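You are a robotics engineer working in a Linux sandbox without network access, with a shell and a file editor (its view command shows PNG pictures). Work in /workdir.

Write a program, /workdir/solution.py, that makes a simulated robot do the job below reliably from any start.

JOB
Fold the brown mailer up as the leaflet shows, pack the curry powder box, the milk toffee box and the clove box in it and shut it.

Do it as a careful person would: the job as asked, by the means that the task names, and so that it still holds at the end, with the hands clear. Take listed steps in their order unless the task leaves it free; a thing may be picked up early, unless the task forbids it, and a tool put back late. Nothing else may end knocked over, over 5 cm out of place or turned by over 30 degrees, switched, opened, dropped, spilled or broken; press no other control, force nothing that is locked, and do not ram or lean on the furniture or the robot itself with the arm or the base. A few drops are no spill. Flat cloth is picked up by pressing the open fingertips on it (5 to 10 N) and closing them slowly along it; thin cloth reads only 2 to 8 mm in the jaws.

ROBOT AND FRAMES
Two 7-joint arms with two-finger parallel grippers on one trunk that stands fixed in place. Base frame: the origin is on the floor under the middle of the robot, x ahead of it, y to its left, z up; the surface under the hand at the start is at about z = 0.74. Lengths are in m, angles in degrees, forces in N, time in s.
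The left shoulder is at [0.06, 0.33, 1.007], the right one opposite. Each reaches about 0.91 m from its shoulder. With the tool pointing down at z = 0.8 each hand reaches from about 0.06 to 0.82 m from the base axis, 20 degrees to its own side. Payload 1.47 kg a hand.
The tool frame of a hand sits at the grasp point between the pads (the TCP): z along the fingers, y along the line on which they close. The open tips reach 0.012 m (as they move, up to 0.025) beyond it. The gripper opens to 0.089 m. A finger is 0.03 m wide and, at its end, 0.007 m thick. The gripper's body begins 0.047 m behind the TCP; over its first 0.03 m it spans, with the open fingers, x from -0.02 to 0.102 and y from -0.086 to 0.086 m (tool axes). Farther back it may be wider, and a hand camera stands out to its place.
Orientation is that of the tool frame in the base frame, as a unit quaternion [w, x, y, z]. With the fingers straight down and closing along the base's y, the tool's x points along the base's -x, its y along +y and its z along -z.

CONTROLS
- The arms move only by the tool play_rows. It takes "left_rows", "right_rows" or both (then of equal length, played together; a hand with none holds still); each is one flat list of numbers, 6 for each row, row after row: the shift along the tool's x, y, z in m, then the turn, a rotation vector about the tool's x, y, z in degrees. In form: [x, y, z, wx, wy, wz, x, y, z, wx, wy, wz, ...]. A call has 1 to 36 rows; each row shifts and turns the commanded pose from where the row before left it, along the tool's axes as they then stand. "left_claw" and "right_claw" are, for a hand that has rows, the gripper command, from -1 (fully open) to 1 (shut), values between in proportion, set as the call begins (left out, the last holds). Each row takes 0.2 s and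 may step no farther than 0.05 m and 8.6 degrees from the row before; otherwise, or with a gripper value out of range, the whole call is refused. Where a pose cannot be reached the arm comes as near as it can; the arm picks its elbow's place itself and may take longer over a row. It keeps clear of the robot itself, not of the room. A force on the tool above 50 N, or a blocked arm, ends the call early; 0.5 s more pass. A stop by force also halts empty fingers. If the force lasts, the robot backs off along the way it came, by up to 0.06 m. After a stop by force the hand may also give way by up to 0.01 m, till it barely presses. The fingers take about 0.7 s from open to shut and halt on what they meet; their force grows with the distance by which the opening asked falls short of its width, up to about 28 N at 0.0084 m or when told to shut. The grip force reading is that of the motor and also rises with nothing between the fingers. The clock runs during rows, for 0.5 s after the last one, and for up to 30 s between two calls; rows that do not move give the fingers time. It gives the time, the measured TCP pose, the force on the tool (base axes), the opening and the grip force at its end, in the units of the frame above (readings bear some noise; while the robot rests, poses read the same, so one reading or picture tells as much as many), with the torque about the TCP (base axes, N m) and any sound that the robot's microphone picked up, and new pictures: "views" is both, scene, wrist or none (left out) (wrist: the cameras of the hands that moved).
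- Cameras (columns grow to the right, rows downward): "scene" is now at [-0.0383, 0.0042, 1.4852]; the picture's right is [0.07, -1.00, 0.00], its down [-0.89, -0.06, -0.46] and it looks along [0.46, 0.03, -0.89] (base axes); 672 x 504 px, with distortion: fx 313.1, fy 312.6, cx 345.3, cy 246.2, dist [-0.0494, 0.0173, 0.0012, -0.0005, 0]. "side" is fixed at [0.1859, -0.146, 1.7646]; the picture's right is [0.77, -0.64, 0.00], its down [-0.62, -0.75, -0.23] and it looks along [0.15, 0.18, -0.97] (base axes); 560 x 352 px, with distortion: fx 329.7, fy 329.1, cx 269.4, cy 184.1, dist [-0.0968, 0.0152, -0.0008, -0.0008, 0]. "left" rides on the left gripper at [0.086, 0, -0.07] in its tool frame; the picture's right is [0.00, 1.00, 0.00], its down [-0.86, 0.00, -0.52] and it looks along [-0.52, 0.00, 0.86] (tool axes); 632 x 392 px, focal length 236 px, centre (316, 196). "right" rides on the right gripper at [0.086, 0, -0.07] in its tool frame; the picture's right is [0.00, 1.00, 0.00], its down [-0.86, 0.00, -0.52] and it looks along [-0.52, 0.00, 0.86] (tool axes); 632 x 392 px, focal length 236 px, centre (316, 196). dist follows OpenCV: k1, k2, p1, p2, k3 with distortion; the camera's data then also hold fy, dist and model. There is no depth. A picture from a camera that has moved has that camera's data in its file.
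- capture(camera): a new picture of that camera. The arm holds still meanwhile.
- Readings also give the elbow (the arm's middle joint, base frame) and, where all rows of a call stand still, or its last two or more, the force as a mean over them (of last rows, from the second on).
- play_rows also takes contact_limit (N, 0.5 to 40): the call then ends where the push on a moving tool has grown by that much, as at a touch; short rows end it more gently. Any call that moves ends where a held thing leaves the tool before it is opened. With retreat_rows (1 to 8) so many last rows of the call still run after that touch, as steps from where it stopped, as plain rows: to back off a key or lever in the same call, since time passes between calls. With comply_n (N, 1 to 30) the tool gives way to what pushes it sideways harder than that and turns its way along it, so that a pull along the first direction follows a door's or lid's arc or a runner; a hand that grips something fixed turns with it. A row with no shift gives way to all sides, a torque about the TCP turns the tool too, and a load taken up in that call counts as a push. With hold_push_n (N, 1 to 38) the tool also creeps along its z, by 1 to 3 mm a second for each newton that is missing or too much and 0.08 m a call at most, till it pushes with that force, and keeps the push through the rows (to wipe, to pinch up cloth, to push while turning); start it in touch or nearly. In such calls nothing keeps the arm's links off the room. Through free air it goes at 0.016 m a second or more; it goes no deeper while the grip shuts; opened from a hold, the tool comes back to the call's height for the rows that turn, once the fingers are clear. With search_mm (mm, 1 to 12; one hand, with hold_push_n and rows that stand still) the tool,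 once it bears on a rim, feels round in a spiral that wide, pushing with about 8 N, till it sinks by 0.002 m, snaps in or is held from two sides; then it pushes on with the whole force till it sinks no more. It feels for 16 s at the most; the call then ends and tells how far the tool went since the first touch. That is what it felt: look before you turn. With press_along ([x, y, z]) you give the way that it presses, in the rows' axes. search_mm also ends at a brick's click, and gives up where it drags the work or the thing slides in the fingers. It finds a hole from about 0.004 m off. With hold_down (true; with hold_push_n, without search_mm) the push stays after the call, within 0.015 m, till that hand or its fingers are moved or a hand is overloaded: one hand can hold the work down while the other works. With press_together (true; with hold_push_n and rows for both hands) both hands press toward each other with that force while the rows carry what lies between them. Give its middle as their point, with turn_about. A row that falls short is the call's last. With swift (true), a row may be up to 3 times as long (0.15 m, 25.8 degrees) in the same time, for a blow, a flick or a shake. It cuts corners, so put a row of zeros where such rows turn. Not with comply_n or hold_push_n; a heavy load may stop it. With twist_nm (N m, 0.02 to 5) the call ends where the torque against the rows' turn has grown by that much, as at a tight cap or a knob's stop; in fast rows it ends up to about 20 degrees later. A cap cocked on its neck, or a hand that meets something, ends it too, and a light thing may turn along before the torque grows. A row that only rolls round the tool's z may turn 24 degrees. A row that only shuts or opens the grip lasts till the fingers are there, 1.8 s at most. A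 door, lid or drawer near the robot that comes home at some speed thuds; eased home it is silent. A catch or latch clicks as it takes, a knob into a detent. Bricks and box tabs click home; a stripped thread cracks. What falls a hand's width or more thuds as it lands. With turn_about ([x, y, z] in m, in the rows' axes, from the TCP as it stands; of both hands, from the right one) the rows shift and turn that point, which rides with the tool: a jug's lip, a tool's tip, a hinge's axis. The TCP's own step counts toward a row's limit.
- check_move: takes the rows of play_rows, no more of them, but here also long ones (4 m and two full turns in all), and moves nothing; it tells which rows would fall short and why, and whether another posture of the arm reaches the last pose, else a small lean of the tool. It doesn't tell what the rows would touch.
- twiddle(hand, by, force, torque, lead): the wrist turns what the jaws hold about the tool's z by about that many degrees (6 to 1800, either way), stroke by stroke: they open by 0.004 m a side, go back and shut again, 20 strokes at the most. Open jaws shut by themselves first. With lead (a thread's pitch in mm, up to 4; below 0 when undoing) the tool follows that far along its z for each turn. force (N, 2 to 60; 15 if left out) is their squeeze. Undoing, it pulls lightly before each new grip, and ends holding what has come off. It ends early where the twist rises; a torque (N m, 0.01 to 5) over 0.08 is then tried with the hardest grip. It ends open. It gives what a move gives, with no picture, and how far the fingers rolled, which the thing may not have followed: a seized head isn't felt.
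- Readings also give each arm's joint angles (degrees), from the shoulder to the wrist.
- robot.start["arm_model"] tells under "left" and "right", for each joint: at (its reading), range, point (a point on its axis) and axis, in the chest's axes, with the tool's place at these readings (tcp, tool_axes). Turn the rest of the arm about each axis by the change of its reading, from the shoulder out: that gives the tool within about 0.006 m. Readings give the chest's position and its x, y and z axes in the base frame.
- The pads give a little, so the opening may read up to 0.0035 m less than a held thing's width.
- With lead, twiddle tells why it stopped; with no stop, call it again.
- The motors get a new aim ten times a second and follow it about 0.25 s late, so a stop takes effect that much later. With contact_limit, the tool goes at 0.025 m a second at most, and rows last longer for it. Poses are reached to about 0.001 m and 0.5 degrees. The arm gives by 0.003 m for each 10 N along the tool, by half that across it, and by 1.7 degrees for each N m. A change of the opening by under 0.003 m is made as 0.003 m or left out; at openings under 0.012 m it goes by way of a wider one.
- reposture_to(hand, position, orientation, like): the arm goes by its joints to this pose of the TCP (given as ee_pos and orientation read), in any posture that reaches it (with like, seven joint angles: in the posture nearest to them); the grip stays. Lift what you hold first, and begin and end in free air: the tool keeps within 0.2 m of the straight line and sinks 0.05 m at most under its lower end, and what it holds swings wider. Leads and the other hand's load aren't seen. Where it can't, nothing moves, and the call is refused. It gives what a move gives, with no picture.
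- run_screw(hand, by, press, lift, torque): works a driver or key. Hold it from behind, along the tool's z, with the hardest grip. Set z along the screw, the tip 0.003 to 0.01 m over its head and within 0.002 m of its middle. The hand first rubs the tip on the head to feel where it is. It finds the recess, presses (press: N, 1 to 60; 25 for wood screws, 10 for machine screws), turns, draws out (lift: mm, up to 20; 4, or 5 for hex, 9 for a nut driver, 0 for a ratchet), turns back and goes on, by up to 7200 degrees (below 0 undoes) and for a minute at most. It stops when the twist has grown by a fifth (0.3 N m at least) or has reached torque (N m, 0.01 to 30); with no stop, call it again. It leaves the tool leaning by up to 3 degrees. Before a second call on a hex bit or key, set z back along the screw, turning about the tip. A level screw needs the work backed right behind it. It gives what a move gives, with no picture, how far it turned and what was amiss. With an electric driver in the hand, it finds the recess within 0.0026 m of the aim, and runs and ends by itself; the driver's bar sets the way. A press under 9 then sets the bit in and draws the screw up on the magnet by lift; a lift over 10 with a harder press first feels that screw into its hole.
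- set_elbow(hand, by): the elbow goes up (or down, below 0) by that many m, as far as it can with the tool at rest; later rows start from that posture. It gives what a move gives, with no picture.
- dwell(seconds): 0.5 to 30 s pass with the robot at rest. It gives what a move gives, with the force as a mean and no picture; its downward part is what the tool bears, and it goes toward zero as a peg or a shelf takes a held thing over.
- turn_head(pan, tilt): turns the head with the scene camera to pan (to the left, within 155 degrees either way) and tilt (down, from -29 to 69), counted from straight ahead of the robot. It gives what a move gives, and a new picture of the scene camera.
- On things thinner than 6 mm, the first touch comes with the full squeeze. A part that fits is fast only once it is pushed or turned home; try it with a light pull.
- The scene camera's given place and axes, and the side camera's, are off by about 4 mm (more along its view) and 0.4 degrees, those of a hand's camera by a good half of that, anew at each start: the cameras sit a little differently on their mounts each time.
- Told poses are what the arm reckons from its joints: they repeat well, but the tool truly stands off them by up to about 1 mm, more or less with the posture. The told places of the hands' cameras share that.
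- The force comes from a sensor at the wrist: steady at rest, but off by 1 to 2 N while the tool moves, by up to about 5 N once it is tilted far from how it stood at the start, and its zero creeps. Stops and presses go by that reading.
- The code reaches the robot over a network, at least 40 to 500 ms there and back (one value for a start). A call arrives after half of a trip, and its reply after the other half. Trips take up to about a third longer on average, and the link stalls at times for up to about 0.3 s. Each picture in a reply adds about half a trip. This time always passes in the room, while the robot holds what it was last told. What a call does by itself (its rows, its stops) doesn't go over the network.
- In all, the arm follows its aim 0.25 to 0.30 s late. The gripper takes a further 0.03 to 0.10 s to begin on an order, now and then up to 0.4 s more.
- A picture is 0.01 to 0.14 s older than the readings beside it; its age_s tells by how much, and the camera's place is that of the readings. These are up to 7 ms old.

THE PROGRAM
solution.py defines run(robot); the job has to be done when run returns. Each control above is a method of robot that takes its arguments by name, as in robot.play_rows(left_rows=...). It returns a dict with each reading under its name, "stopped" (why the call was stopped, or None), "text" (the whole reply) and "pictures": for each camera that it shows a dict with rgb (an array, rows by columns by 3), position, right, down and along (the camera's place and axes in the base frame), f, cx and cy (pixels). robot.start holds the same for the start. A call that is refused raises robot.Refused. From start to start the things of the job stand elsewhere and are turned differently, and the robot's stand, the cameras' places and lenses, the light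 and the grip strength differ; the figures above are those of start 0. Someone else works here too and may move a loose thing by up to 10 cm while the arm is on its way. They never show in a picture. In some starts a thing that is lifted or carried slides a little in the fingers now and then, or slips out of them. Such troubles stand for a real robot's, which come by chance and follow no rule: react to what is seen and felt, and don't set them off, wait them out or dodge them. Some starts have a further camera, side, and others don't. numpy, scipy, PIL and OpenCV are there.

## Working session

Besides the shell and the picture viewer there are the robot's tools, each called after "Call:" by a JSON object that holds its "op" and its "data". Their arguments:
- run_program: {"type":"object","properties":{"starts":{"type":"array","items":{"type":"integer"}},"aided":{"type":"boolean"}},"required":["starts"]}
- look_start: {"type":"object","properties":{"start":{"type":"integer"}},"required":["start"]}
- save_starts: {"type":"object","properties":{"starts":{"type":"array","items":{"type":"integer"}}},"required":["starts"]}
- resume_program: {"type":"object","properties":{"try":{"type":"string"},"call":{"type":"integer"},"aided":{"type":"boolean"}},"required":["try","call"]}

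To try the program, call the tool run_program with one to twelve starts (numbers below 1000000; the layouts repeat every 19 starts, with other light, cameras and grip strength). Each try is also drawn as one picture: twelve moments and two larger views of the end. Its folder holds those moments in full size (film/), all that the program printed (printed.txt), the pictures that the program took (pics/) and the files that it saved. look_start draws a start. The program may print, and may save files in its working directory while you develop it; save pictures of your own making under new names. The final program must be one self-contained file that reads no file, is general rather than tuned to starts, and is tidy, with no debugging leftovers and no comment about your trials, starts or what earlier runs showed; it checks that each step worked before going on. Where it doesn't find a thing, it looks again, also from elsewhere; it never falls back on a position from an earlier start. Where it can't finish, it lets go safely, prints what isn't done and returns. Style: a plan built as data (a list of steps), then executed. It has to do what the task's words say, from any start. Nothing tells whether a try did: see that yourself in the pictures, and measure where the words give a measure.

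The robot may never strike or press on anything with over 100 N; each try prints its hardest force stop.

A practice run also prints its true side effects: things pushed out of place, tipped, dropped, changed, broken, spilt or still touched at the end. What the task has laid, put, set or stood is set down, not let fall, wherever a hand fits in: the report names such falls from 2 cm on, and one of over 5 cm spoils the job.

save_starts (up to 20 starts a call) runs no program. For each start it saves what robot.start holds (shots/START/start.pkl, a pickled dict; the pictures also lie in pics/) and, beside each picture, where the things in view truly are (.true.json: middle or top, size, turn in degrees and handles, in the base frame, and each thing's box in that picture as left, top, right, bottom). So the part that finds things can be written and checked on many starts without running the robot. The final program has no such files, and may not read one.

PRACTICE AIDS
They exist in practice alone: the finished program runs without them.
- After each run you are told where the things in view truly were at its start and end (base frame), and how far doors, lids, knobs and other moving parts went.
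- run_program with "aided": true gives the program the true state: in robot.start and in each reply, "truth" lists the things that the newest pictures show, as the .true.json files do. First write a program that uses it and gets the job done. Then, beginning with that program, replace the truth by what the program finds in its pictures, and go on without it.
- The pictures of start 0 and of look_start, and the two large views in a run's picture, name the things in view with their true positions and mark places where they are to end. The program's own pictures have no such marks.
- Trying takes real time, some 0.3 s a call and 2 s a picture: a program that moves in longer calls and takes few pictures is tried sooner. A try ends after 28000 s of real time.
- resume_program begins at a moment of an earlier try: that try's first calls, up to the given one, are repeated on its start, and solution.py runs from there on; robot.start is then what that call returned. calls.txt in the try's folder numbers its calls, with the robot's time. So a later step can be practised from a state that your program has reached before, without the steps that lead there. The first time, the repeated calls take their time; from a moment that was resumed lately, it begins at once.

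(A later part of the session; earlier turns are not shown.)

```bash
cd /workdir && cat src/g_shut.py src/h_check.py src/i_plan.py
```

```text
# ---------------------------------------------------------------- packing and shutting

# Balls (x, y, z, radius) in tool axes, from between the tips, that fill the half-open hand above its fingers.
HAND_BALLS = np.array([(0, -56, -64, 22), (0, 56, -64, 22), (0, -36, -90, 34), (0, 36, -90, 34), (-44, 0, -126, 24),
                       (86, 0, -96, 30), (45, 0, -105, 20), (0, 0, -140, 50), (0, 0, -200, 45)])
# How a box is taken: the hand's azimuth, its offset along the box toward the camera's side, and the opening.
Grasp = namedtuple("Grasp", "azimuth offset gap")
BOX_LEAN = 16


def box_size(box):
    return np.array([*(2 * np.max(box.panels["box"].outline, 0)), box.thickness])


def over_box(job, box, hold, z):
    return Stance(job.right, Frame(*box.frame.origin, hold.azimuth), 0, (BOX_LEAN, 0),
                  gap=box_size(box)[1])(hold.offset, 0, z)


def choose_grasp(job, name):
    """The grasp that keeps the fingers clear of the other boxes and the hand clear of the mailer."""
    box, card = job.boxes[name], job.mailer.rim_points(slice(None), 0)

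    def cost(hold):
        pose = over_box(job, box, hold, 9)
        axes = attitude(*pose[3:])
        tips = pose[:3] + finger_reach(hold.gap) * axes[:, 2]
        balls = tips + HAND_BALLS[:, :3] @ axes.T
        fingers = tips + [(x, side * (hold.gap / 2 + y), 0) for x in range(-18, 19, 6) for y in (0, 11)
                          for side in (-1, 1)] @ axes.T
        rooms = [np.min(np.linalg.norm(card[:, None] - balls, axis=2) - HAND_BALLS[:, 3]) - 8]
        rooms += [np.max(abs(other.frame.from_base(fingers)[:, :2]) - box_size(other)[:2] / 2, 1).min()
                  for other in job.boxes.values() if other is not box]
        return (np.sum(np.maximum(7 - np.array(rooms), 0) ** 2) + 0.3 * abs(hold.offset)
                + (box_size(box)[1] - hold.gap) + abs(hold.azimuth - 120) / 30)

    azimuths = wrapped(box.frame.yaw, 180) + np.array([-180, 0, 180])
    return min((Grasp(azimuth, offset, box_size(box)[1] + slack) for azimuth in azimuths if -90 < azimuth < 200
                for offset in range(-18, 25, 6) for slack in (20, 14, 9)), key=cost)


def pick_up(job, name):
    """Come down over a box, looking at it on the way, and shut the fingers on it."""
    hand = job.right
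    job.seek_box(name)
    hold = choose_grasp(job, name)
    hand.go(Stance(hand, job.frame, hold.azimuth - job.frame.yaw)(-20, -250, 200), exact=False)
    for _ in range(4):
        box = job.boxes[name]
        hand.go(over_box(job, box, hold, 160), gap=88.9)
        job.update_boxes(job.view(hand))
        hand.go(over_box(job, job.boxes[name], hold, 60), gap=hold.gap)
        box, seen = job.boxes[name], find_box(name, job.view(hand), job.mailer, box.frame.origin, 150)
        if seen is None:
            job.perch(hand, over_box(job, box, hold, 200))
            job.seek_box(name)
        else:
            job.boxes[name] = seen
        planned, hold = hold, choose_grasp(job, name)
        if seen and np.linalg.norm(seen.place[:2] - box.place[:2]) < 12 and abs(planned.azimuth - hold.azimuth) < 20:
            break
    else:
        raise Snag(f"the {name} does not stay in sight")
    box = job.boxes[name]
    hand.go(over_box(job, box, hold, 36), gap=hold.gap, step=15, rest=1)
    hand.go(over_box(job, box, hold, 9), step=5, guard=4)
    grasp(hand, box_size(box)[1] - 4, box_size(box)[1] + 3)
    return box, hold


def pack(job, name, v):
    """Set a box into the tray lengthwise from front to back, and push it aside to v."""
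    hand, inner = job.right, np.clip(v, -36, 36)
    job.perch(job.left)
    box, hold = pick_up(job, name)
    length, width, _ = box_size(box)
    middle = np.clip(hold.offset, length / 2 - 40, 48 - length / 2)

    def put(across, z, azimuth=180, u=middle - hold.offset):
        return Stance(hand, job.frame, azimuth, about_z(azimuth)[:2, 0] * BOX_LEAN, gap=width)(u, across, z)

    def lower():
        """Go down until the box touches, and give the height of the fingertips."""
        hand.go(hand.shifted(job.frame, 0, 0, 5 - hand.tip(job.frame)[2]), step=3, touch=2, carrying=True, exact=False)
        return hand.tip(job.frame)[2]

    del job.boxes[name]
    taken, beside = hold.azimuth - job.frame.yaw, job.frame.from_base(box.frame.origin)
    way = [over_box(job, box, hold, 40), put(min(beside[1], -250), 40, taken, beside[0]),
           put(-250 - 65 * (taken < 150), 40, taken, -20), put(-250 - 65 * (taken < 150), 40, u=-20), put(-200, 84)]
    hand.go(way[0], step=15, carrying=True)
    hand.go(*way[1:], step=25, carrying=True)
    try:
        job.locate(job.left)
        hand.go(put(-200, 84), put(inner, 84), step=25, carrying=True)
        hand.go(put(inner, 40), step=5, guard=4, carrying=True)
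        if lower() > 27:
            raise Snag(f"the {name} does not go down into the tray")
    except Snag:
        if hand.opening() > width - 6:
            hand.go(hand.shifted(job.frame, 0, 0, 90 - hand.tip(job.frame)[2]), *reversed(way), step=20, carrying=True)
            lower()
            hand.release(width + 6)
        raise
    if hand.tip(job.frame)[2] > 15:
        hand.push(9, [0, 0, -1], rest=8)
    hand.release(width + 6)
    hand.go(put(inner, 50), step=15)
    if v != inner:
        behind = np.sign(v) * (width / 2 + 13)
        hand.go(put(inner - 1.2 * behind, 45), gap=0, rest=2)
        hand.go(put(inner - 1.2 * behind, 13), step=5, guard=4)
        hand.go(put(v - behind, 13), step=4)
        hand.go(put(v - 1.2 * behind, 13), put(0, 50), step=15)
    job.perch(hand, put(0, 130))


def fold_wing(job, side):
    """Fold a wing of the lid in, while the other hand steadies the lid by its flap."""
    holder, hand = job.hands[-side], job.hands[side]
    job.look(holder)
    job.perch(hand)
    clamp = Stance(holder, job.frame, -90)
    holder.go(clamp(-20, 150 * holder.side, 260), clamp(48, 35 * holder.side, 260), gap=64)
    holder.go(clamp(48, 35 * holder.side, 195), step=10)
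    grasp(holder, 1, 6, clamp(56, 35 * holder.side, 195))
    holder.bear_down(5, rest=6)
    job.confirm(hand)
    stance = Stance(hand, job.frame, -180 * side, (0, 55 * side))
    corners = FINGER @ attitude(-180 * side, 0, 55 * side).T

    def against(angle, away=0):
        along, normal = np.array([-sin(angle), side * cos(angle), 0]), np.array([cos(angle), side * sin(angle), 0])
        corner = np.array([np.interp(angle, [60, 120], [-15, 15]), -4 * side, 0])
        out = np.interp(angle, [0, 60, 90, 105], [30, 36, 40, 38])
        return stance(*[56, 84.4 * side, 128] + along * (out - corner @ along)
                      + normal * (1.5 + away - (corners @ normal).min()))

    hand.go(stance(0, 200 * side, 190, lean=(0, 30 * side)), stance(85, 180 * side, 160))
    hand.go(against(0, 12), step=10)
    hand.go(*map(against, (0, 15, 30, 45, 60, 75, 90, 105, 120, 135, 146, 157)), step=6, rest=2)
    job.arms.dwell(5)
    hand.go(*map(against, (146, 135, 120, 105, 90)), against(75, 8), step=8)
    job.perch(hand, hand.shifted(job.frame, -10, 60 * side, 40))
    holder.release(40)
    holder.rise(65)
    job.perch(holder)


def lid_point(lid, along, out):
    """The point (u, z) that lies out from the lid's middle plane, when it has turned this far from upright."""
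    return np.array([57 - along * sin(lid) + out * cos(lid), 62.4 + along * cos(lid) + out * sin(lid)])


def flap_point(lid, flap, along, out):
    return lid_point(lid, 109.6, 0) + lid_point(lid + flap, along, out) - lid_point(0, 0, 0)


def fold_flap(job):
    """Kink the flap at its crease, then press it well past square."""
    holder, hand = job.right, job.left
    job.look(holder)
    job.perch(hand)
    grip_side_wall(job, RIGHT, -30, 28, -14)
    holder.bear_down(15, rest=10)
    job.confirm(hand)

    def clamp(angle, along):
        u, z = flap_point(0, angle, along, 0)
        return Stance(hand, job.frame, -90, (-angle, 0))(u, 45, z)

    def press(angle, along=54, above=0):
        u, z = flap_point(2, angle, along, 1.5)
        return Stance(hand, job.frame, -180, (0, 10), (0 if along == 54 else -15, 6.5, 0))(u, 35, z + above)

    hand.go(Stance(hand, job.frame, -90)(-20, 150, 270), clamp(0, 100), gap=50)
    if job.mailer.state["flap"] < 20:
        hand.go(clamp(0, 22.5), step=10)
        grasp(hand, 1, 6)
        hand.go(*(clamp(angle, 22.5) for angle in (10, 20, 30, 40, 50)), turn=5, rest=3)
        job.arms.dwell(3)
        hand.go(clamp(40, 22.5), clamp(27, 22.5), turn=5)
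        hand.go(gap=30, rest=3)
        hand.resync()
        hand.go(clamp(27, 90), step=15)
    hand.go(press(25, above=50), gap=0)
    hand.go(press(25, above=3), step=15)
    hand.go(*map(press, (35, 50, 60, 70, 80, 90)), press(100, 40), press(110, 40), step=5, rest=2)
    job.arms.dwell(4)
    hand.go(press(95, 40), press(80), press(65), press(60, above=50), step=8)
    job.perch(hand)
    let_go_of_wall(job, holder)
    job.perch(holder)


def shut_lid(job):
    """Turn the lid down, pinch its flap well under it between two fingertips, and take the flap inside the front wall."""
    hand, v, pinching, inside = job.right, -25, 52, 71
    job.stand_aside(job.left)
    job.look(hand)
    stance, start, bent = Stance(hand, job.frame, 90), job.mailer.state["lid"], job.mailer.state["flap"]

    def span(lid, flap):
        """The opening and the lean with which one fingertip lies on the flap and the other on the lid."""
        slant = min(lid, np.interp(flap, [94, 122], [pinching, 42]))
        return (30 * sin(flap) + 1.5) / cos(slant), slant - lid

    def on_flap(lid, flap, gap, away=0):
        u, z = flap_point(lid, flap, 30, 1.5 + away)
        return stance(u, v, z, lean=(span(lid, flap)[1], 0), at=(0, -gap / 2, 0), gap=gap)

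    def on_lid(lid, lean):
        u, z = lid_point(lid, 69, 1.5)
        return stance(u, v, z, lean=(lean, 0), at=(0, 23, 0), gap=46)

    hand.go(stance(-20, -150, 250), on_flap(start, bent, 44) + [0, 0, 60, 0, 0, 0], gap=44)
    hand.go(on_flap(start, bent, 44, 12), step=10)
    hand.go(*(on_flap(start + 3, flap, 44) for flap in np.linspace(bent, 94, 4)), step=5, rest=2)
    strokes = [[(lid, 94) for lid in lids] for lids in np.array_split(np.linspace(start + 3, pinching, 11)[1:], 5)]
    strokes += [[(pinching, flap)] for flap in (103, 112, 122)] + [[(lid, 122) for lid in (58, 64, inside)]]
    for stroke in strokes:
        gap = span(*stroke[-1])[0]
        hand.go(*(on_flap(lid, flap, gap) for lid, flap in stroke), gap=gap, step=5, turn=4, rest=2)
    hand.go(on_lid(inside + 2, -15), gap=46, step=5, turn=4, rest=2)
    hand.go(on_lid(inside + 2, 0), on_lid(77, 4), on_lid(88, 8), step=4, turn=4, rest=2)
    hand.push(12, [0, 0, -1], rest=15)
    job.arms.dwell(5)
    hand.go(hand.shifted(job.frame, 0, 0, 14), step=2, rest=2)
    hand.rise(120)
    job.perch(hand)


# ---------------------------------------------------------------- checks

def survey_made(job):
    return job.table is not None


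def angles_from(name, usual):
    return [{name: angle} for angle in (usual, *range(0, 96, 5))]


def front_wall_stands(job):
    job.note({"front wall": 84})
    job.gauge([job.look(job.right, doubtful=["front wall"])], angles_from("front wall", 84))
    return job.mailer.state["front wall"] >= 65


def back_wall_stands(job):
    job.note({"back wall": 78})
    job.gauge([job.look(job.right, doubtful=["back wall"])], angles_from("back wall", 78))
    return job.mailer.state["back wall"] >= 70


def ears_in(job, side):
    hand = job.hands[side]
    ears = [f"{hand.name} {end} ear" for end in ("back", "front")]
    job.note(dict.fromkeys(ears, 80))
    job.gauge([job.look(hand, doubtful=ears)], angles_from("back wall", job.mailer.state["back wall"]))
    hand.go(Stance(hand, job.frame, -90 * side)(0, 156 * side, 150), gap=88.9, rest=1)
    view = job.view(hand)
    job.perch(hand)
    for ear in ears:
        job.gauge([view], angles_from(ear, 80))
    return all(job.mailer.state[ear] >= EAR_IN for ear in ears)


def side_wall_locked(job, side):
    """A side wall stays upright only when its tabs are in the floor."""
    hand = job.hands[side]
    parts = [f"{hand.name} {part}" for part in ("wall", "ridge", "lining")]
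    choices = [(90, 90, 90)] + [(wall, *curl) for wall in range(0, 76, 5) for curl in ((0, 0), (40, 15), (50, 55))]
    job.note(dict.fromkeys(parts, 90))
    job.gauge([job.look(hand, doubtful=parts)], [dict(zip(parts, angles)) for angles in choices])
    if job.mailer.state[parts[0]] < 90:
        return False
    job.note({f"{hand.name} back ear": 90, f"{hand.name} front ear": 90, "front wall": 89, "back wall": 89})
    return True


def box_inside(job, name):
    hand = job.right
    job.look(hand)
    hand.go(Stance(hand, job.frame, 180)(0, -150, 200), Stance(hand, job.frame, 180, (-16, 0))(5, 0, 170), gap=88.9)
    view = job.view(hand)
    job.perch(hand)
    pixels = view.project(job.frame.to_base([(u, v, 20) for u in range(-54, 55, 2) for v in range(-86, 87, 2)]))
    colours = np.column_stack([sample(view.warmth, pixels), sample(view.green, pixels)])
    alike = np.all(colours == np.clip(colours, *BOXES[name].shaded), 1) & (sample(view.light, pixels) > -2.2)
    if 4 * alike.sum() > 400:
        job.packed.append(name)
    return name in job.packed


def lid_part_folded(job, name, usual, least):
    job.note({name: usual})
    views = [job.look(hand, HIGH, doubtful=[name]) for hand in job.hands.values()]
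    job.gauge(views, angles_from(name, usual))
    return job.mailer.state[name] >= least


def lid_shut(job):
    choices = [dict.fromkeys(job.mailer.family(["lid"]), 90)]
    choices += [{"lid": lid, "flap": flap} for lid in range(0, 84, 3) for flap in (50, 62, 74)]
    job.perch(job.right, height=HIGH)
    job.gauge([job.view(job.right)], choices)
    job.gauge([job.look(hand, HIGH, doubtful=["lid"]) for hand in job.hands.values()], choices)
    return job.mailer.state["lid"] == 90
# ---------------------------------------------------------------- the plan

def on_right(zones):
    return [Zone(zone.u, (-zone.v[1], -zone.v[0]), zone.height) for zone in zones]


EAR_ZONES = [Zone((-110, 110), (92, 205), 3), Zone((-130, 125), (92, 245), 35), Zone((-170, 155), (92, 272), 65),
             Zone((-110, 150), (250, 298), 100)]
WALL_ZONES = [Zone((-42, 42), (220, 265), 3), Zone((-82, 82), (200, 280), 35), Zone((-60, 60), (220, 345), 65),
              Zone((-50, 50), (345, 382), 100)]
WING_ZONES = [Zone((-90, 125), (96, 260), 100), Zone((0, 145), (260, 355), 150)]
GRIP_REACH = [Reach(LEFT, -10, 92, 250, 600)]
BACK_WALL_ROOM = Needs(75, [Zone((281, 320), (-75, 5), 3), Zone((250, 335), (-115, 45), 35),
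                            Zone((281, 365), (-100, 30), 100), Zone((-75, 55), (-250, -224), 35),
                            Zone((-32, 12), (-300, -250), 35)],
                       [Reach(LEFT, -20, 150, 170, 600), Reach(LEFT, 314, -35, 0, 678)])
EAR_ROOM = Needs(90, EAR_ZONES + on_right(EAR_ZONES), [Reach(LEFT, -87, 220, 232, 600), Reach(LEFT, -87, 150, 228, 600)])
LEFT_WALL_ROOM = Needs(90, WALL_ZONES + [Zone((120, 225), (-200, -20), 150)],
                       GRIP_REACH + [Reach(LEFT, 0, 160, 250, 600), Reach(RIGHT, 165, -55, 0, 725)])
RIGHT_WALL_ROOM = Needs(90, on_right(WALL_ZONES), GRIP_REACH)
PACKING_ROOM = Needs(90, [Zone((-100, 150), (-170, -92), 3)], GRIP_REACH)
LID_ROOM = Needs(90, WING_ZONES + on_right(WING_ZONES) + [Zone((57, 230), (-100, 20), 150)],
                 GRIP_REACH + [Reach(LEFT, -65, 100, 275, 600), Reach(RIGHT, 52, -35, 0, 635)])

# The room that a step needs is made first. `elbows` names the postures of the left and the right arm.
# `act` and `check` are a function with its arguments after the job.
Step = namedtuple("Step", "name room elbows act check")
PLAN = [
    Step("find the blank and the boxes", None, (), (survey,), (survey_made,)),
    Step("raise the front wall", None, ("up", "in"), (raise_front_wall,), (front_wall_stands,)),
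    Step("raise the back wall", BACK_WALL_ROOM, ("up", "in"), (raise_back_wall,), (back_wall_stands,)),
    Step("fold the right ears in", EAR_ROOM, ("out", "in"), (fold_ears, RIGHT), (ears_in, RIGHT)),
    Step("fold the left ears in", EAR_ROOM, ("out", "in"), (fold_ears, LEFT), (ears_in, LEFT)),
    Step("fold and lock the left wall", LEFT_WALL_ROOM, ("out", "in"), (fold_left_wall,), (side_wall_locked, LEFT)),
    Step("fold and lock the right wall", RIGHT_WALL_ROOM, ("out", "in"), (fold_right_wall,), (side_wall_locked, RIGHT)),
    *(Step(f"pack the {name}", PACKING_ROOM, ("out", "out"), (pack, name, v), (box_inside, name))
      for name, v in zip(BOXES, (54, -54, 0))),
    *(Step(f"fold the {name} wing in", LID_ROOM, ("out", "out"), (fold_wing, side),
           (lid_part_folded, f"{name} wing", 90, 85)) for side, name in SIDE_NAME.items()),
    Step("fold the flap", LID_ROOM, ("out", "out"), (fold_flap,), (lid_part_folded, "flap", 64, 50)),
    Step("shut the lid", None, ("out", "out"), (shut_lid,), (lid_shut,)),
]
TRIES = 3


def attempt(job, what, function, *arguments):
    """Gives what the function gives; after a snag it frees the hands and gives None."""
    troubles = (Snag, job.robot.Refused)
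    try:
        return function(job, *arguments)
    except troubles as trouble:
        print(f"{what}: {trouble}")
    for _ in range(TRIES):
        try:
            return job.let_go()
        except troubles as trouble:
            print(f"letting go: {trouble}")


def carry_out(job, step):
    for hand, elbow in zip((job.left, job.right), step.elbows):
        hand.posture = POSTURES[hand.side][elbow]
    for _ in range(TRIES):
        if step.room:
            attempt(job, f"making room to {step.name}", make_room, step.room)
        attempt(job, step.name, *step.act)
        verdicts = (attempt(job, f"checking after: {step.name}", *step.check) for _ in range(2))
        if next((verdict for verdict in verdicts if verdict is not None), False):
            return True
    return False


def run(robot):
    job = Job(robot)
    for index, step in enumerate(PLAN):
        if not carry_out(job, step):
            print("Not done:", "; ".join(later.name for later in PLAN[index:]))
            return
    print("The mailer is folded, packed and shut.")
```

```bash
cd /workdir && cat src/c_arms.py src/e_job.py
```

```text
# ---------------------------------------------------------------- arms

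# Postures in which the arms work clear of their joints' limits, named by where the elbow is.
POSTURES = {
    LEFT: {"up": [46, -41, -44, 120, -27, 92, -170], "out": [68, -58, -49, 118, -41, 104, -155]},
    RIGHT: {"in": [-32, -30, 54, 112, 24, 86, -165], "out": [-54, 50, 122, 110, -41, 99, -108]},
}


def attitude(azimuth, lean_x, lean_y):
    """The tool's axes. A hand's pose is [x, y, z, azimuth, lean x, lean y].

    The azimuth is that of the camera's side of the hand, and the lean is the way in which the top
    of the hand is tipped from upright.
    """
    tipped = Rotation.from_rotvec([-lean_y, lean_x, 0], degrees=True).as_matrix()
    return tipped @ about_z(azimuth) @ np.diag([1.0, -1, -1])


def finger_reach(gap):
    """How far the fingertips stand out beyond the tool's centre at this opening."""
    return np.sqrt(55 ** 2 - (gap / 2 - 9) ** 2) - 29.4


class Slipped(Snag):
    """What the hand carried has left the fingers."""


class Hand:
    def __init__(self, arms, side):
        self.arms, self.side, self.name, self.camera = arms, side, SIDE_NAME[side], Camera()
        self.aim, self.posture = np.array([0, 0, 0, -180.0 * side, 0, 0]), None
        self.resync()
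        self.gap = self.opening()

    def reading(self, key):
        return self.arms.reply[f"{self.name}_{key}"]

    def opening(self):
        return 1000 * self.reading("finger_gap")

    def measured(self):
        axes = Rotation.from_quat(np.roll(self.reading("orientation"), -1)).as_matrix()
        up = -axes[:, 2]
        lean = up[:2] / max(np.hypot(*up[:2]), 1e-9) * np.degrees(np.arccos(np.clip(up[2], -1, 1)))
        level = attitude(0, *lean).T @ axes
        azimuth = self.aim[3] + wrapped(np.degrees(np.arctan2(-level[1, 0], level[0, 0])) - self.aim[3])
        return np.array([*(1000 * np.array(self.reading("ee_pos"))), azimuth, *lean])

    def resync(self):
        self.aim = self.measured()

    def tip(self, frame, at=(0, 0, 0)):
        pose = self.measured()
        return frame.from_base(pose[:3] + attitude(*pose[3:]) @ np.add(at, [0, 0, finger_reach(self.opening())]))

    def force(self, frame):
        mean = self.arms.reply.get(f"{self.name}_mean force", self.reading("contact_force"))
        return np.array(mean) @ frame.axes

    def shifted(self, frame, *step):
        return self.aim + [*(frame.axes @ step), 0, 0, 0]

    def go(self, *poses, gap=None, **options):
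        """Move through the poses, or stay; True if a touch ended the move."""
        return self.arms.play({self: poses}, {} if gap is None else {self: gap}, **options)

    def push(self, force, direction, *poses, **options):
        """Keep up a push in a direction of the base frame while moving through the poses."""
        along = attitude(*self.aim[3:]).T @ direction / np.linalg.norm(direction)
        self.go(*poses, hold_push_n=force, press_along=along.tolist(), exact=False, **options)
        self.resync()

    def bear_down(self, force, rest=8):
        self.push(force, [0, 0, -1], rest=rest, hold_down=True)

    def rise(self, height):
        self.resync()
        self.go(self.aim + [0, 0, 8, 0, 0, 0], self.aim + [0, 0, height, 0, 0, 0], step=20, exact=False)
        self.resync()

    def strayed(self):
        """Whether the arm of the upright hand has drifted out of its posture."""
        return bool(self.posture) and np.any(
            abs(np.subtract(self.reading("joint angles"), self.posture))[[2, 4, 5]] > [60, 16, 70])

    def reposture(self, pose):
        """Take up the posture at this pose; an arm that finds no way there stays as it is."""
        turn = np.roll(Rotation.from_matrix(attitude(*pose[3:])).as_quat(), 1)
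        with contextlib.suppress(self.arms.robot.Refused):
            self.arms.call("reposture_to", hand=self.name, position=(pose[:3] / 1000).tolist(),
                           orientation=turn.tolist(), like=self.posture)
            self.aim = pose
        self.resync()

    def brace(self):
        """Move the elbow: the left one down, as on top it makes a push unsteady; the right one up, off the neck."""
        height = self.reading("elbow")[2] - self.arms.reply["chest position"][2]
        by = min(0.145 - height, 0) if self.side == LEFT else max(0.26 - height, 0)
        if abs(by) > 0.01:
            self.arms.call("set_elbow", hand=self.name, by=by)

    def swing_round(self, pose):
        """Turn the upright hand a long way to this pose, by halves, so that the elbow does not sink meanwhile."""
        for share in (0.6, 0.5, 1):
            self.go(self.aim + share * (pose - self.aim))
            self.brace()

    def release(self, gap):
        """Stop bearing down, then open the fingers."""
        load = self.reading("contact_force")[2]
        if load > 6:
            self.go(self.aim + [0, 0, 0.27 * load, 0, 0, 0], step=3, exact=False)
        self.go(gap=gap, rest=3, exact=False)
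        self.resync()


class Stance:
    """Makes the poses that put the point `at` of a hand (tool axes, from between its tips) on places in a frame."""

    def __init__(self, hand, frame, azimuth, lean=(0, 0), at=(0, 0, 0), gap=0):
        self.hand, self.frame = hand, frame
        self.usual = {"azimuth": azimuth, "lean": lean, "at": at, "gap": gap}

    def __call__(self, *place, **changes):
        azimuth, lean, at, gap = (self.usual | changes).values()
        angles = [azimuth + self.frame.yaw, *(self.frame.axes[:2, :2] @ lean)]
        centre = self.frame.to_base(place) - attitude(*angles) @ np.add(at, [0, 0, finger_reach(gap)])
        return np.array([*centre, *angles])


class Arms:
    MOST_ROWS = 36

    def __init__(self, robot):
        self.robot, self.reply, self.clicks = robot, robot.start, 0
        self.hands = {side: Hand(self, side) for side in (LEFT, RIGHT)}

    def call(self, control, **arguments):
        self.reply = getattr(self.robot, control)(**arguments)
        self.clicks += (self.reply.get("heard") or "").count("click")

    def dwell(self, seconds):
        self.call("dwell", seconds=seconds)

    @staticmethod
    def paths(goals, step, turn, rest):
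        """For each hand the poses after each row, all hands passing their goals together."""
        paths = {hand: [hand.aim] for hand in goals}
        for index in range(max(map(len, goals.values()))):
            legs = {hand: (paths[hand][-1], poses[min(index, len(poses) - 1)] if len(poses) else hand.aim)
                    for hand, poses in goals.items()}
            rows = 1
            for a, b in legs.values():
                angle = np.degrees(Rotation.from_matrix(attitude(*a[3:]).T @ attitude(*b[3:])).magnitude())
                angle = max(angle, np.linalg.norm(b[3:] - a[3:]))
                rows = max(rows, int(np.ceil(max(np.linalg.norm(b[:3] - a[:3]) / step, angle / turn) - 1e-6)))
            for hand, (a, b) in legs.items():
                paths[hand] += list(np.linspace(a, b, rows + 1)[1:])
        return {hand: path[1:] + path[-1:] * max(rest, len(path) == 1) for hand, path in paths.items()}

    def play(self, goals, gaps=None, step=40, turn=8, rest=0, touch=None, guard=None, carrying=False,
             exact=True, **options):
        """Move the hands through their goals in rows of at most step and turn, then rest for some rows.

        The move ends at a push of `touch` newtons and gives True; a push of `guard` newtons is a snag.
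        """
        for hand, poses in goals.items():
            unloaded = np.linalg.norm(hand.reading("contact_force")) < 3.5
            if len(poses) and unloaded and np.linalg.norm((hand.measured() - hand.aim)[:3]) > 1.8:
                hand.resync()
        paths = self.paths(goals, step, turn, rest)
        if touch or guard:
            options["contact_limit"] = touch or guard
        for hand, gap in (gaps or {}).items():
            hand.gap = gap
            options[f"{hand.name}_claw"] = float(np.interp(gap, [0, 17.5, 44.5, 88.9], [1, 0.6, 0, -1]))
        first, done, restarts = next(iter(paths)), 0, 0
        while done < len(paths[first]):
            for hand, path in paths.items():
                rows = []
                for pose in path[done:done + self.MOST_ROWS]:
                    axes = attitude(*hand.aim[3:])
                    rows += (axes.T @ (pose - hand.aim)[:3] / 1000).tolist()
                    rows += Rotation.from_matrix(axes.T @ attitude(*pose[3:])).as_rotvec(degrees=True).tolist()
                    hand.aim = pose
                options[f"{hand.name}_rows"] = rows
            self.call("play_rows", **options)
            stopped = self.reply["stopped"]
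            if not stopped:
                done += self.MOST_ROWS
                continue
            for hand in paths:
                hand.resync()
            if touch and "as much as" in stopped:
                return True
            if "held thing" not in stopped or restarts == 4:
                raise Snag(stopped)
            if carrying:
                raise Slipped(stopped)
            restarts += 1
            done += int(np.argmin(np.linalg.norm(paths[first][done:done + self.MOST_ROWS] - first.aim, axis=1)))
        for hand in paths:
            miss = hand.measured() - hand.aim
            if exact and (np.linalg.norm(miss[:3]) > 10 or np.linalg.norm(miss[3:]) > 6):
                hand.resync()
                raise Snag(f"the {hand.name} hand did not get where it was sent")
        return False


# ---------------------------------------------------------------- what is known of the job, and looking

WORK_AREA = np.array([400.0, 100, 740])
CARD = 2.9
HIGH = 270


class Job:
    def __init__(self, robot):
        self.robot, self.arms = robot, Arms(robot)
        self.hands = self.arms.hands
        self.left, self.right = self.hands[LEFT], self.hands[RIGHT]
        self.head, self.mailer = Camera(), Body(mailer_panels(), CARD, WORK_AREA[2])
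        self.table, self.boxes, self.packed, self.lost = None, {}, [], False

    @property
    def frame(self):
        return self.mailer.frame

    def note(self, folds):
        self.mailer = self.mailer.changed(folds)

    def view(self, hand):
        return View(self.robot.capture(camera=hand.name)["pictures"][hand.name], hand.camera, self.frame.origin)

    def head_views(self):
        """Pictures from the head: as it stands, then turned to and fro."""
        yield View(self.robot.capture(camera="scene")["pictures"]["scene"], self.head, WORK_AREA)
        for pan, tilt in ((10, 60), (35, 58), (-20, 58), (10, 45)):
            yield View(self.robot.turn_head(pan=pan, tilt=tilt)["pictures"]["scene"], self.head, WORK_AREA)

    def perch_pose(self, hand, height=200):
        """Where a hand waits and looks from: beside the tray, clear of the lid and of the other hand."""
        return Stance(hand, self.frame, -180 * hand.side - self.frame.yaw)(-20, 150 * hand.side, height)

    def aside_pose(self, hand, beyond=0):
        return Stance(hand, Frame(*self.frame.origin, 0), -180 * hand.side)(0, (270 + beyond) * hand.side, 320)

    def perch(self, hand, *by_way_of, height=200):
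        """Take a hand that is clear of the work to its perch, turning it only once it is up there."""
        goal, last = self.perch_pose(hand, height), by_way_of[-1] if by_way_of else hand.aim
        if not (by_way_of or hand.gap or hand.strayed()) and np.linalg.norm(goal - last) < 8:
            return
        hand.go(*by_way_of, np.array([*goal[:2], max(goal[2], last[2]), last[3], 0, 0]), gap=0, exact=False)
        if hand.strayed():
            hand.go(np.array([*self.aside_pose(hand)[:3], *hand.aim[3:]]), exact=False)
            hand.reposture(self.aside_pose(hand))
        if np.linalg.norm(goal - hand.aim) > 3:
            hand.go(goal, exact=False)

    def let_go(self):
        """Free both hands from whatever they are at: back along the fingers, then up above everything."""
        self.lost = True
        for hand in sorted(self.hands.values(), key=lambda each: np.linalg.norm(each.reading("contact_force"))):
            hand.resync()
            if hand.tip(self.frame)[2] < 235:
                gripping = hand.opening() > hand.gap + 0.8
                hand.release(min(hand.opening() + 16 * gripping, 88))
                back = hand.aim - [*(70 * attitude(*hand.aim[3:])[:, 2]), 0, 0, 0]
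                hand.go(back, step=10, exact=False)
                hand.rise(max(HIGH - hand.tip(self.frame)[2], 8))
            self.perch(hand, height=HIGH)

    def stand_aside(self, *hands, beyond=0):
        goals = {hand: self.aside_pose(hand, beyond) for hand in hands or self.hands.values()}
        self.arms.play({hand: [np.array([*hand.aim[:2], goal[2], *hand.aim[3:]]), goal] for hand, goal in goals.items()},
                       exact=False)

    def search(self, middle, span, yaws):
        """Find the mailer roughly, from the head."""
        best = (0.35, None)
        for view in self.head_views():
            best = max(best, search(self.mailer, view, middle, span, yaws), key=lambda trial: trial[0])
            if best[0] > 0.6:
                break
        if best[1] is None:
            raise Snag("the mailer is not to be seen")
        self.mailer = best[1]

    def fitted(self, view, mailer, doubtful):
        unsure = mailer.above(75) + mailer.family(doubtful)
        spread = {"x": 10, "y": 10, "yaw": 4} | {name: 4 for name in mailer.above(10) if name not in unsure}
        return fit(mailer, [view], spread, leave_out=unsure)

    def locate(self, hand, doubtful=()):
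        """Find the mailer exactly from where a hand is now. Gives the view, and how far off the mailer was."""
        view, before = self.view(hand), self.mailer.place
        found = self.fitted(view, self.mailer, doubtful)
        if found.support < 0.7:
            rough = search(self.mailer, view, self.frame.origin, 130, self.frame.yaw + np.arange(-40, 41, 4))[1]
            found = max(found, self.fitted(view, rough, doubtful), key=lambda trial: trial.support)
        if found.support < 0.5 or max(found.doubt["x"], found.doubt["y"]) > 3.5:
            raise Snag("the mailer does not look as it should")
        self.mailer = self.mailer.moved(found.body.place)
        return view, np.linalg.norm((self.mailer.place - before) * [1, 1, 2])

    def look(self, hand, height=200, doubtful=()):
        """Find the mailer from the hand's perch; failing that from higher up, and then from the head."""
        failures = 0
        for _ in range(6):
            high = self.lost
            self.perch(hand, height=HIGH if high else height)
            try:
                view, off = self.locate(hand, doubtful)
                self.lost = False
                if off < 25 and (failures or not high):
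                    return view
            except Snag:
                failures, self.lost = failures + 1, True
                if failures == 2:
                    self.stand_aside()
                    self.search(self.frame.origin, 220, self.frame.yaw + np.arange(-60, 61, 5))
        raise Snag("the mailer does not look as it should")

    def confirm(self, hand):
        """Find the mailer once a hand is committed to it; a jump means that the hand stands wrong."""
        view, off = self.locate(hand)
        if off > 15:
            raise Snag("the mailer has moved")
        return view

    def gauge(self, views, choices):
        """Note the choice of folds that explains the card in the views best; it takes clear signs to beat the first."""
        scores = np.zeros(len(choices))
        for view in views:
            masks = np.array([view.silhouette(self.mailer.changed(folds)) for folds in choices])
            change = masks - masks[0]
            scores += np.sum(change * (view.card - 0.5 * view.lit) - 0.1 * abs(change), (1, 2))
        scores[0] += 25
        self.note(choices[scores.argmax()])

    def update_boxes(self, view):
        """Note where this view shows the boxes that are still to be packed, and give their names."""
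        found = {}
        for name in BOXES.keys() - self.packed:
            middle = self.boxes[name].frame.origin if name in self.boxes else self.frame.origin
            found[name] = find_box(name, view, self.mailer, middle, 150 if name in self.boxes else 550)
        self.boxes |= {name: box for name, box in found.items() if box}
        return [name for name, box in found.items() if box]

    def seek_box(self, name):
        """Find a box afresh: from the right hand's perch, then from elsewhere."""
        if name in self.update_boxes(self.look(self.right)):
            return
        self.boxes.pop(name, None)
        for hand, azimuth, u, v in ((self.right, 90, 40, -230), (self.right, 0, 60, -280), (self.right, 150, -40, -330),
                                    (self.right, 0, 100, -120), (self.left, -90, 0, 170)):
            hand.go(self.perch_pose(hand, HIGH), Stance(hand, self.frame, azimuth)(u, v, HIGH), gap=88.9, exact=False)
            seen = self.update_boxes(self.view(hand))
            self.perch(hand)
            if name in seen:
                return
        raise Snag(f"the {name} is not to be seen")


def survey(job):
    """Find the blank, feel the table's height, true up the hands' cameras on the blank and map the table."""
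    job.search(WORK_AREA, 320, range(-180, 180, 5))
    job.stand_aside()
    job.look(job.left)
    probe = Stance(job.left, job.frame, -180 - job.frame.yaw)
    job.left.go(probe(20, 40, 200), probe(20, 40, 45))
    if not job.left.go(probe(20, 40, -30), step=3, touch=2):
        raise Snag("no table was felt under the blank")
    job.note({"z": job.frame.origin[2] + job.left.tip(job.frame)[2] - CARD + 0.2})
    job.left.rise(200)
    level, views = Frame(*job.frame.to_base([60, 0, 0]), 0), []
    for side, hand in job.hands.items():
        shots, across = [], 40 if side == LEFT else -110
        for azimuth, ahead, height in ((180, -60, 300), (90, 0, 250), (0, 30, 220)):
            hand.go(Stance(hand, level, -azimuth * side)(ahead, across, height), gap=88.9, rest=1, exact=False)
            shots.append(job.view(hand))
        hand.go(Stance(hand, level, -180 * side)(-60, 270 * side, 320), gap=0, exact=False)
        found = fit(job.mailer, shots, {"x": 20, "y": 20, "yaw": 5}, camera=hand.camera)
        if found.support < 0.8:
            hand.camera.mount = np.zeros(6)
            raise Snag("the views of the blank do not agree")
        job.mailer, views = found.body, views + shots
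    for view in views:
        job.update_boxes(view)
    job.table = Table(views, job.mailer, job.boxes.values())
```

```bash
cd /workdir && cat tools/b.sh tools/r.sh dev/hook.py dev/drive.py; cat dev/trace.py
```

```text
cd /workdir; cat src/*.py "$@" > solution.py; python3 -m py_compile solution.py
# usage: r.sh run start step [until] : build solution.py that resumes at this step of that run
cd /workdir; python3 - "$@" <<'PY'
import sys,glob,base64,zlib,pickle,os,re
run=[r for r in glob.glob(f'runs/{int(sys.argv[1]):03d}_*') if re.search(r'start%s(\D|$)'%sys.argv[2],r)][0]; z=open(f'{run}/state_{int(sys.argv[3]):02d}.z','rb').read()
src=''.join(open(f).read() for f in sorted(glob.glob('src/*.py'))+['dev/hook.py','dev/drive.py'])
until=sys.argv[4] if len(sys.argv)>4 else '99'
src=src.replace('#RESUME_HERE',f"RESUME='{base64.b64encode(z).decode()}'; UNTIL={until}")
open('solution.py','w').write(src); compile(src,'s','exec')
print('try',os.path.basename(run),'call',pickle.loads(zlib.decompress(z))['n'],len(z))
PY


# ---- dev hook
import pickle, sys, time
np.set_printoptions(suppress=True,linewidth=200,precision=1)
LOG=open('log.txt','w')
def log(*a): LOG.write(' '.join(map(str,a))+'\n'); LOG.flush()
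SHORT={'back wall':'B','front wall':'F','lid':'Lid','tuck flap':'T'}
def short(n):
    n=n.replace('brown mailer ','')
    if n in SHORT: return SHORT[n]
    w=n.split(); return w[0][0]+{'back ear':'BE','front ear':'FE','outer wall':'O','inner wall':'I','wall top':'Top','lid wing':'W'}[' '.join(w[1:])]
def true_pose(T):
    m=T['brown mailer']; O=np.array(m['centre'][:2])*1000; yaw=m['yaw']+90
    K={'left outer wall':(0,95.8),'right outer wall':(0,-95.8),'back wall':(56.5,0),'front wall':(-56.5,0)}
    a=[(0,0)]; q=[O]
    for k,v in K.items():
        if 'brown mailer '+k in T: a.append(v); q.append(np.array(T['brown mailer '+k]['pivot'][:2])*1000)
    a=np.array(a)@[1,1j]; q=np.array(q)@[1,1j]
    if len(a)>2:
        w=np.degrees(np.angle(np.sum((q-q.mean())*np.conj(a-a.mean())))); yaw=(yaw+w)/2
        o=np.mean(q-a*np.exp(1j*np.radians(yaw))); O=o.real,o.imag
    return np.array([*O,yaw])
xyz=lambda b:np.array([b.state[k] for k in('x','y','yaw')])
class Spy:
    def __init__(s,r,n=0): s.r=r; s.start=r.start; s.Refused=r.Refused; s.n=n; s.truth={t['name']:t for t in r.start.get('truth',[])}; s.job=None; s.track=[]
    def __getattr__(s,name):
        def call(**k):
            rep=getattr(s.r,name)(**k); s.n+=1
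            if rep.get('truth'): s.truth={t['name']:t for t in rep['truth']}
            f=sys._getframe(1); who=[]
            while f and len(who)<2:
                if f.f_code.co_name not in('play','go','push','call','bear_down','rise','dwell','spied','release'): who.append(f'{f.f_code.co_name}')
                f=f.f_back
            if name in('play_rows','dwell') and s.job and k.get('seconds',1):
                A=s.job.arms; old=A.reply; A.reply=rep; fr=s.job.mailer.frame; txt=''
                for h in A.hands.values():
                    if h.name+'_rows' in k or name=='dwell' and np.linalg.norm(h.force(fr))<15 and h.tip(fr)[2]<190:
                        e=h.measured()-h.aim; txt+=f" {h.name[0]}{h.tip(fr)} F{h.force(fr)}"
                        if h.name+'_claw' in k: txt+=f' g{h.opening():.1f}'
                        J=np.array(rep[h.name+'_joint angles'])
                        if not rep['stopped'] and 'hold_push_n' not in k and (np.linalg.norm(e[:3])>7 or np.linalg.norm(e[3:])>2.5) and name!='dwell' and sys._getframe(4).f_code.co_name not in('rise','release'): txt+=f" ERR{np.round(e).astype(int)} J{np.round(J).astype(int)}"
                        s.track.append((s.n,who[0],h.name,h.measured(),h.opening(),J,np.array(rep[h.name+'_elbow']),xyz(s.job.mailer)))
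                    elif np.linalg.norm(h.force(fr))>6: txt+=f" ({h.force(fr)[2]:.0f})"
                A.reply=old; st=rep['stopped']
                log(s.n,who[0],' '.join(txt.replace('[ ','[').split()).replace('[ ','['),('TOUCH' if 'as much as' in st else 'HELD' if 'held thing' in st else 'STOP '+st[:90]) if st else '',rep.get('heard') or '')
            if name=='set_elbow': log('   ELBOW',s.n,k['hand'],'%.2f'%k['by'],np.round(1000*np.array(s.job.arms.reply[k['hand']+'_elbow'])),np.round(1000*np.array(rep[k['hand']+'_elbow'])),np.round(rep[k['hand']+'_joint angles']))
            for c,p in (rep.get('pictures') or {}).items():
                pickle.dump(dict(p={k:v for k,v in p.items() if k!='rgb'},truth=s.truth,who=who,state=s.job.mailer.state if s.job else None),open(f'cap_{s.n:03d}_{c}.pkl','wb'))
            return rep
        return call
    def angles(s): return ' '.join(f"{short(n)}={t['now']+0:.0f}" for n,t in sorted(s.truth.items()) if 'now' in t and 'mailer' in n and abs(t['now'])>1)
    def error(s,b): return xyz(b)-true_pose(s.truth) if 'brown mailer' in s.truth else None
import base64, zlib, traceback
RESUME=None; UNTIL=99
#RESUME_HERE
_locate=Job.locate; _fitted=Job.fitted; _best=Table.best_place; _gauge=Job.gauge; _paths=Arms.paths; _choose=choose_grasp
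def print(*a): log('!!',*[str(x)[:170] for x in a], '@',SPY.n, ' '.join(f'{f.name}:{f.lineno}' for f in traceback.extract_tb(sys.exc_info()[2])[1:5]))
def fitted(self,*a):
    f=_fitted(self,*a); self.lastfit=f; return f
Job.fitted=fitted
def spied(self,hand,doubtful=()):
    try: r=_locate(self,hand,doubtful)
    finally:
        f=self.lastfit; log('   >>',self.robot.n,hand.name[0],f.body.place,'err',self.robot.error(f.body),'sup %.2f'%f.support,np.array([f.doubt[k] for k in('x','y','yaw')]),self.robot.angles())
    return r
Job.locate=spied
def gauge(self,views,choices):
    _gauge(self,views,choices); log('   GAUGE',{k:self.mailer.state[k] for k in choices[0]},self.robot.angles())
Job.gauge=gauge
def best(self,now,needs,fp,boxes):
    g=_best(self,now,needs,fp,boxes); p=np.array([now if g is None else g]); br=self.box_room(boxes)
    log('   PLACE',now,'->',g,'crowding',self.crowding(p,fp,br),self.crowding(p,needs.zones,br),'depth',self.depth(p)); return g
Table.best_place=best
def choose_grasp(job,name):
    h=_choose(job,name); t=job.robot.truth.get(name); b=job.boxes[name]
    log('   GRASP',name,np.array(h),b.place,'err',t and np.array([*(b.place[:2]-1000*np.array(t['centre'][:2])),wrapped(b.place[2]-t['yaw'],180)])); return h
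def paths(goals,*a):
    r=_paths(goals,*a)
    for h,p in r.items(): SPY.rows.append((SPY.step,SPY.n,h.name,np.array(p),max(h.gap,h.opening()),xyz(SPY.job.mailer)))
    return r
Arms.paths=staticmethod(paths)
def snapshot(job):
    t=job.table and dict(job.table.__dict__,grid=job.table.grid[[0,-1]][:,[0,-1]].mean((0,1)),room={k:np.packbits(v<0) for k,v in job.table.room.items()})
    return dict(state=job.mailer.state,table=t,boxes={k:(b.state,box_size(b)) for k,b in job.boxes.items()},packed=job.packed,head=job.head.__dict__,hands={s:(h.camera.__dict__,h.aim,h.gap) for s,h in job.hands.items()})
def restore(job,d):
    job.mailer.state=d['state']; job.packed=d['packed']; job.head.__dict__=d['head']
    if d['table']:
        T=job.table=Table.__new__(Table); T.__dict__=d['table']; T.grid=level_grid(T.grid,600,T.CELL); n=len(T.grid)
        T.room={k:T.distances(np.unpackbits(v)[:n*n].reshape(n,n)>0) for k,v in T.room.items()}
    for k,(st,q) in d['boxes'].items():
        b=Body({"box":Panel(None,(0,0),0,mirrored([(-q[0]/2,q[1]/2),(q[0]/2,q[1]/2)]))},q[2],0); b.state=st; job.boxes[k]=b
    for s,(c,aim,gap) in d['hands'].items(): h=job.hands[s]; h.camera.__dict__=c; h.aim=aim; h.gap=gap; h.resync()
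def run(robot):
    global SPY
    SPY=robot=Spy(robot); job=Job(robot); robot.job=job; robot.rows=[]; first=0
    if RESUME:
        d=pickle.loads(zlib.decompress(base64.b64decode(RESUME))); restore(job,d); first=d['step']; robot.n=d['n']
    try:
        for i,step in list(enumerate(PLAN))[first:UNTIL]:
            open(f'state_{i:02d}.z','wb').write(zlib.compress(pickle.dumps(snapshot(job)|dict(step=i,n=robot.n)))); robot.step=i
            log('==',i,step.name,'n',robot.n,'t %.0f'%job.arms.reply['t'])
            if not carry_out(job,step): log('== GAVE UP',robot.angles()); break
        else: log('== END',robot.angles())
    except Exception as e:
        log('== FAILED',traceback.format_exc()[-700:]); robot.capture(camera='scene'); log(robot.angles())
    pickle.dump(robot.track,open('track.pkl','wb')); pickle.dump(robot.rows,open('rows.pkl','wb'))

_go=Hand.go
def traced(self,*poses,**k):
    f=sys._getframe(1)
    if f.f_code.co_name in TRACE and self.name==TRACE[f.f_code.co_name] and poses and not k.get('touch'):
        for p in poses:
            _go(self,p,**k); self.arms.robot.capture(camera=TRACE_CAM); log('      T',f.f_lineno,self.arms.robot.angles())
        return False
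    return _go(self,*poses,**k)
Hand.go=traced
TRACE={'raise_back_wall':'left'}; TRACE_CAM='scene'
```

```bash
cd /workdir && for s in 26 33; do echo "--- $s"; grep -n "^!!" runs/061_start$s/log.txt | cut -c1-200; done; grep -n "fold_ear" runs/061_start26/log.txt | cut -c1-200 | head -40
```

```text
--- 26
190:!! fold the left ears in: the left hand did not get where it was sent @ 192 fold_ears:1144 fold_ear:1125 go:459 play:600
--- 33
195:!! fold the left ears in: the left hand did not get where it was sent @ 199 fold_ears:1144 fold_ear:1125 go:459 play:600
136:142 fold_ears l[-16.3 39.9 91.5] F[-0.7 0.2 0. ]  
142:148 fold_ear (24) r[91.1 -196.3 147.4] F[-0.7 -0.3 -0.6] g0.0  
143:149 fold_ear (24) r[91.4 -156.3 41.3] F[-0.1 0.5 -0.3]  
144:150 fold_ear (26) r[91.8 -126.7 16.6] F[0.5 -0.3 -0.2]  
145:151 fold_ear (26) r[16.6 -64.3 14.5] F[-0.6 -0.4 -0. ]  
146:152 fold_ear (26) r[16.6 -64.3 14.6] F[-0.2 -0.6 0. ]  
147:153 fold_ear (26) r[29.4 -125.2 12.1] F[-0.1 0.3 -0.2]  
148:154 fold_ear (26) r[5. -186.3 92.1] F[0.1 -0.1 -0.4]  
149:155 fold_ear (26) r[-88.8 -195.6 138.7] F[0.9 0.5 0.2] g0.0  
150:156 fold_ear (26) r[-89.7 -154.8 33.1] F[0.4 0.1 0.1]  
151:157 fold_ear (26) r[-89.6 -125.2 8.8] F[-0.1 -0. 0.2]  
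152:158 fold_ear (26) r[-11.9 -68.4 8. ] F[1. -0.3 0.1]  
153:159 fold_ear (26) r[-12. -68.5 8. ] F[1.4 -0.1 0.1]  
154:160 fold_ear (26) r[-21.9 -128.3 8. ] F[-0. 0.2 0.1]  
155:161 fold_ear (25) r[-21.2 -188.8 87.7] F[0.3 0.1 -0.2]  
158:164 fold_ears l[-14.5 40.9 72.5] F[-0.6 0.6 -0.1]  
181:184 fold_ears r[-4.1 -41.7 93.6] F[0.6 -0. -0.2]  
187:190 fold_ear l[91.5 194.1 147.3] F[-0.2 2.5 2. ] g0.0 (26)  
188:191 fold_ear l[90.8 155.7 41.1] F[-0. 2.5 2. ] (25)  
189:192 fold_ear l[103.5 144.9 23.4] F[8.6 24.1 15.4] ERR[14 17 7 1 -2 -1] J[114 -52 -119 144 -21 -4 -2] (25)  
190:!! fold the left ears in: the left hand did not get where it was sent @ 192 fold_ears:1144 fold_ear:1125 go:459 play:600
238:240 fold_ears r[-4.4 -39.4 92.7] F[0.4 0.2 -0.3]  
244:246 fold_ear l[90.5 196.3 145.9] F[-0.1 2.8 1.5] g0.0 (26)  
245:247 fold_ear l[90.2 156.7 40.7] F[0.1 2.3 2. ] (25)  
246:248 fold_ear l[91.3 125.5 16.2] F[0.6 2.9 2.1] (26)  
247:249 fold_ear l[15.6 63.6 13.9] F[-0.5 2.9 1.9] (25)  
248:250 fold_ear l[15.6 63.6 14. ] F[-0.5 2.9 2. ] (25)  
249:251 fold_ear l[29.1 126.4 13.9] F[-0. 1.7 1.5] (25)  
250:252 fold_ear l[3.9 186. 93. ] F[0.2 1.9 2.2] (25)  
251:253 fold_ear l[-92.4 196. 139.4] F[-0.3 0.6 0.3] g0.0 (25)  
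252:254 fold_ear l[-92.3 157.3 35.2] F[-0.2 0.2 1.1] (24)  
253:255 fold_ear l[-92.5 124.8 8.1] F[-1. 0.1 1. ] (24)  
254:256 fold_ear l[-16.1 70.6 8.7] F[0.4 0.6 0.5] (24)  
255:257 fold_ear l[-16.2 70.6 8.7] F[0.8 0.2 0.6] (24)  
256:258 fold_ear l[-23.3 126.8 8.3] F[-0.4 -0.2 0.8] (26)  
257:259 fold_ear l[-23.8 188.9 89.6] F[-0.9 0.1 0.5] (26)  
261:264 fold_ears r[-3.5 -41.4 73.7] F[0.4 0.1 -0.3]  
```

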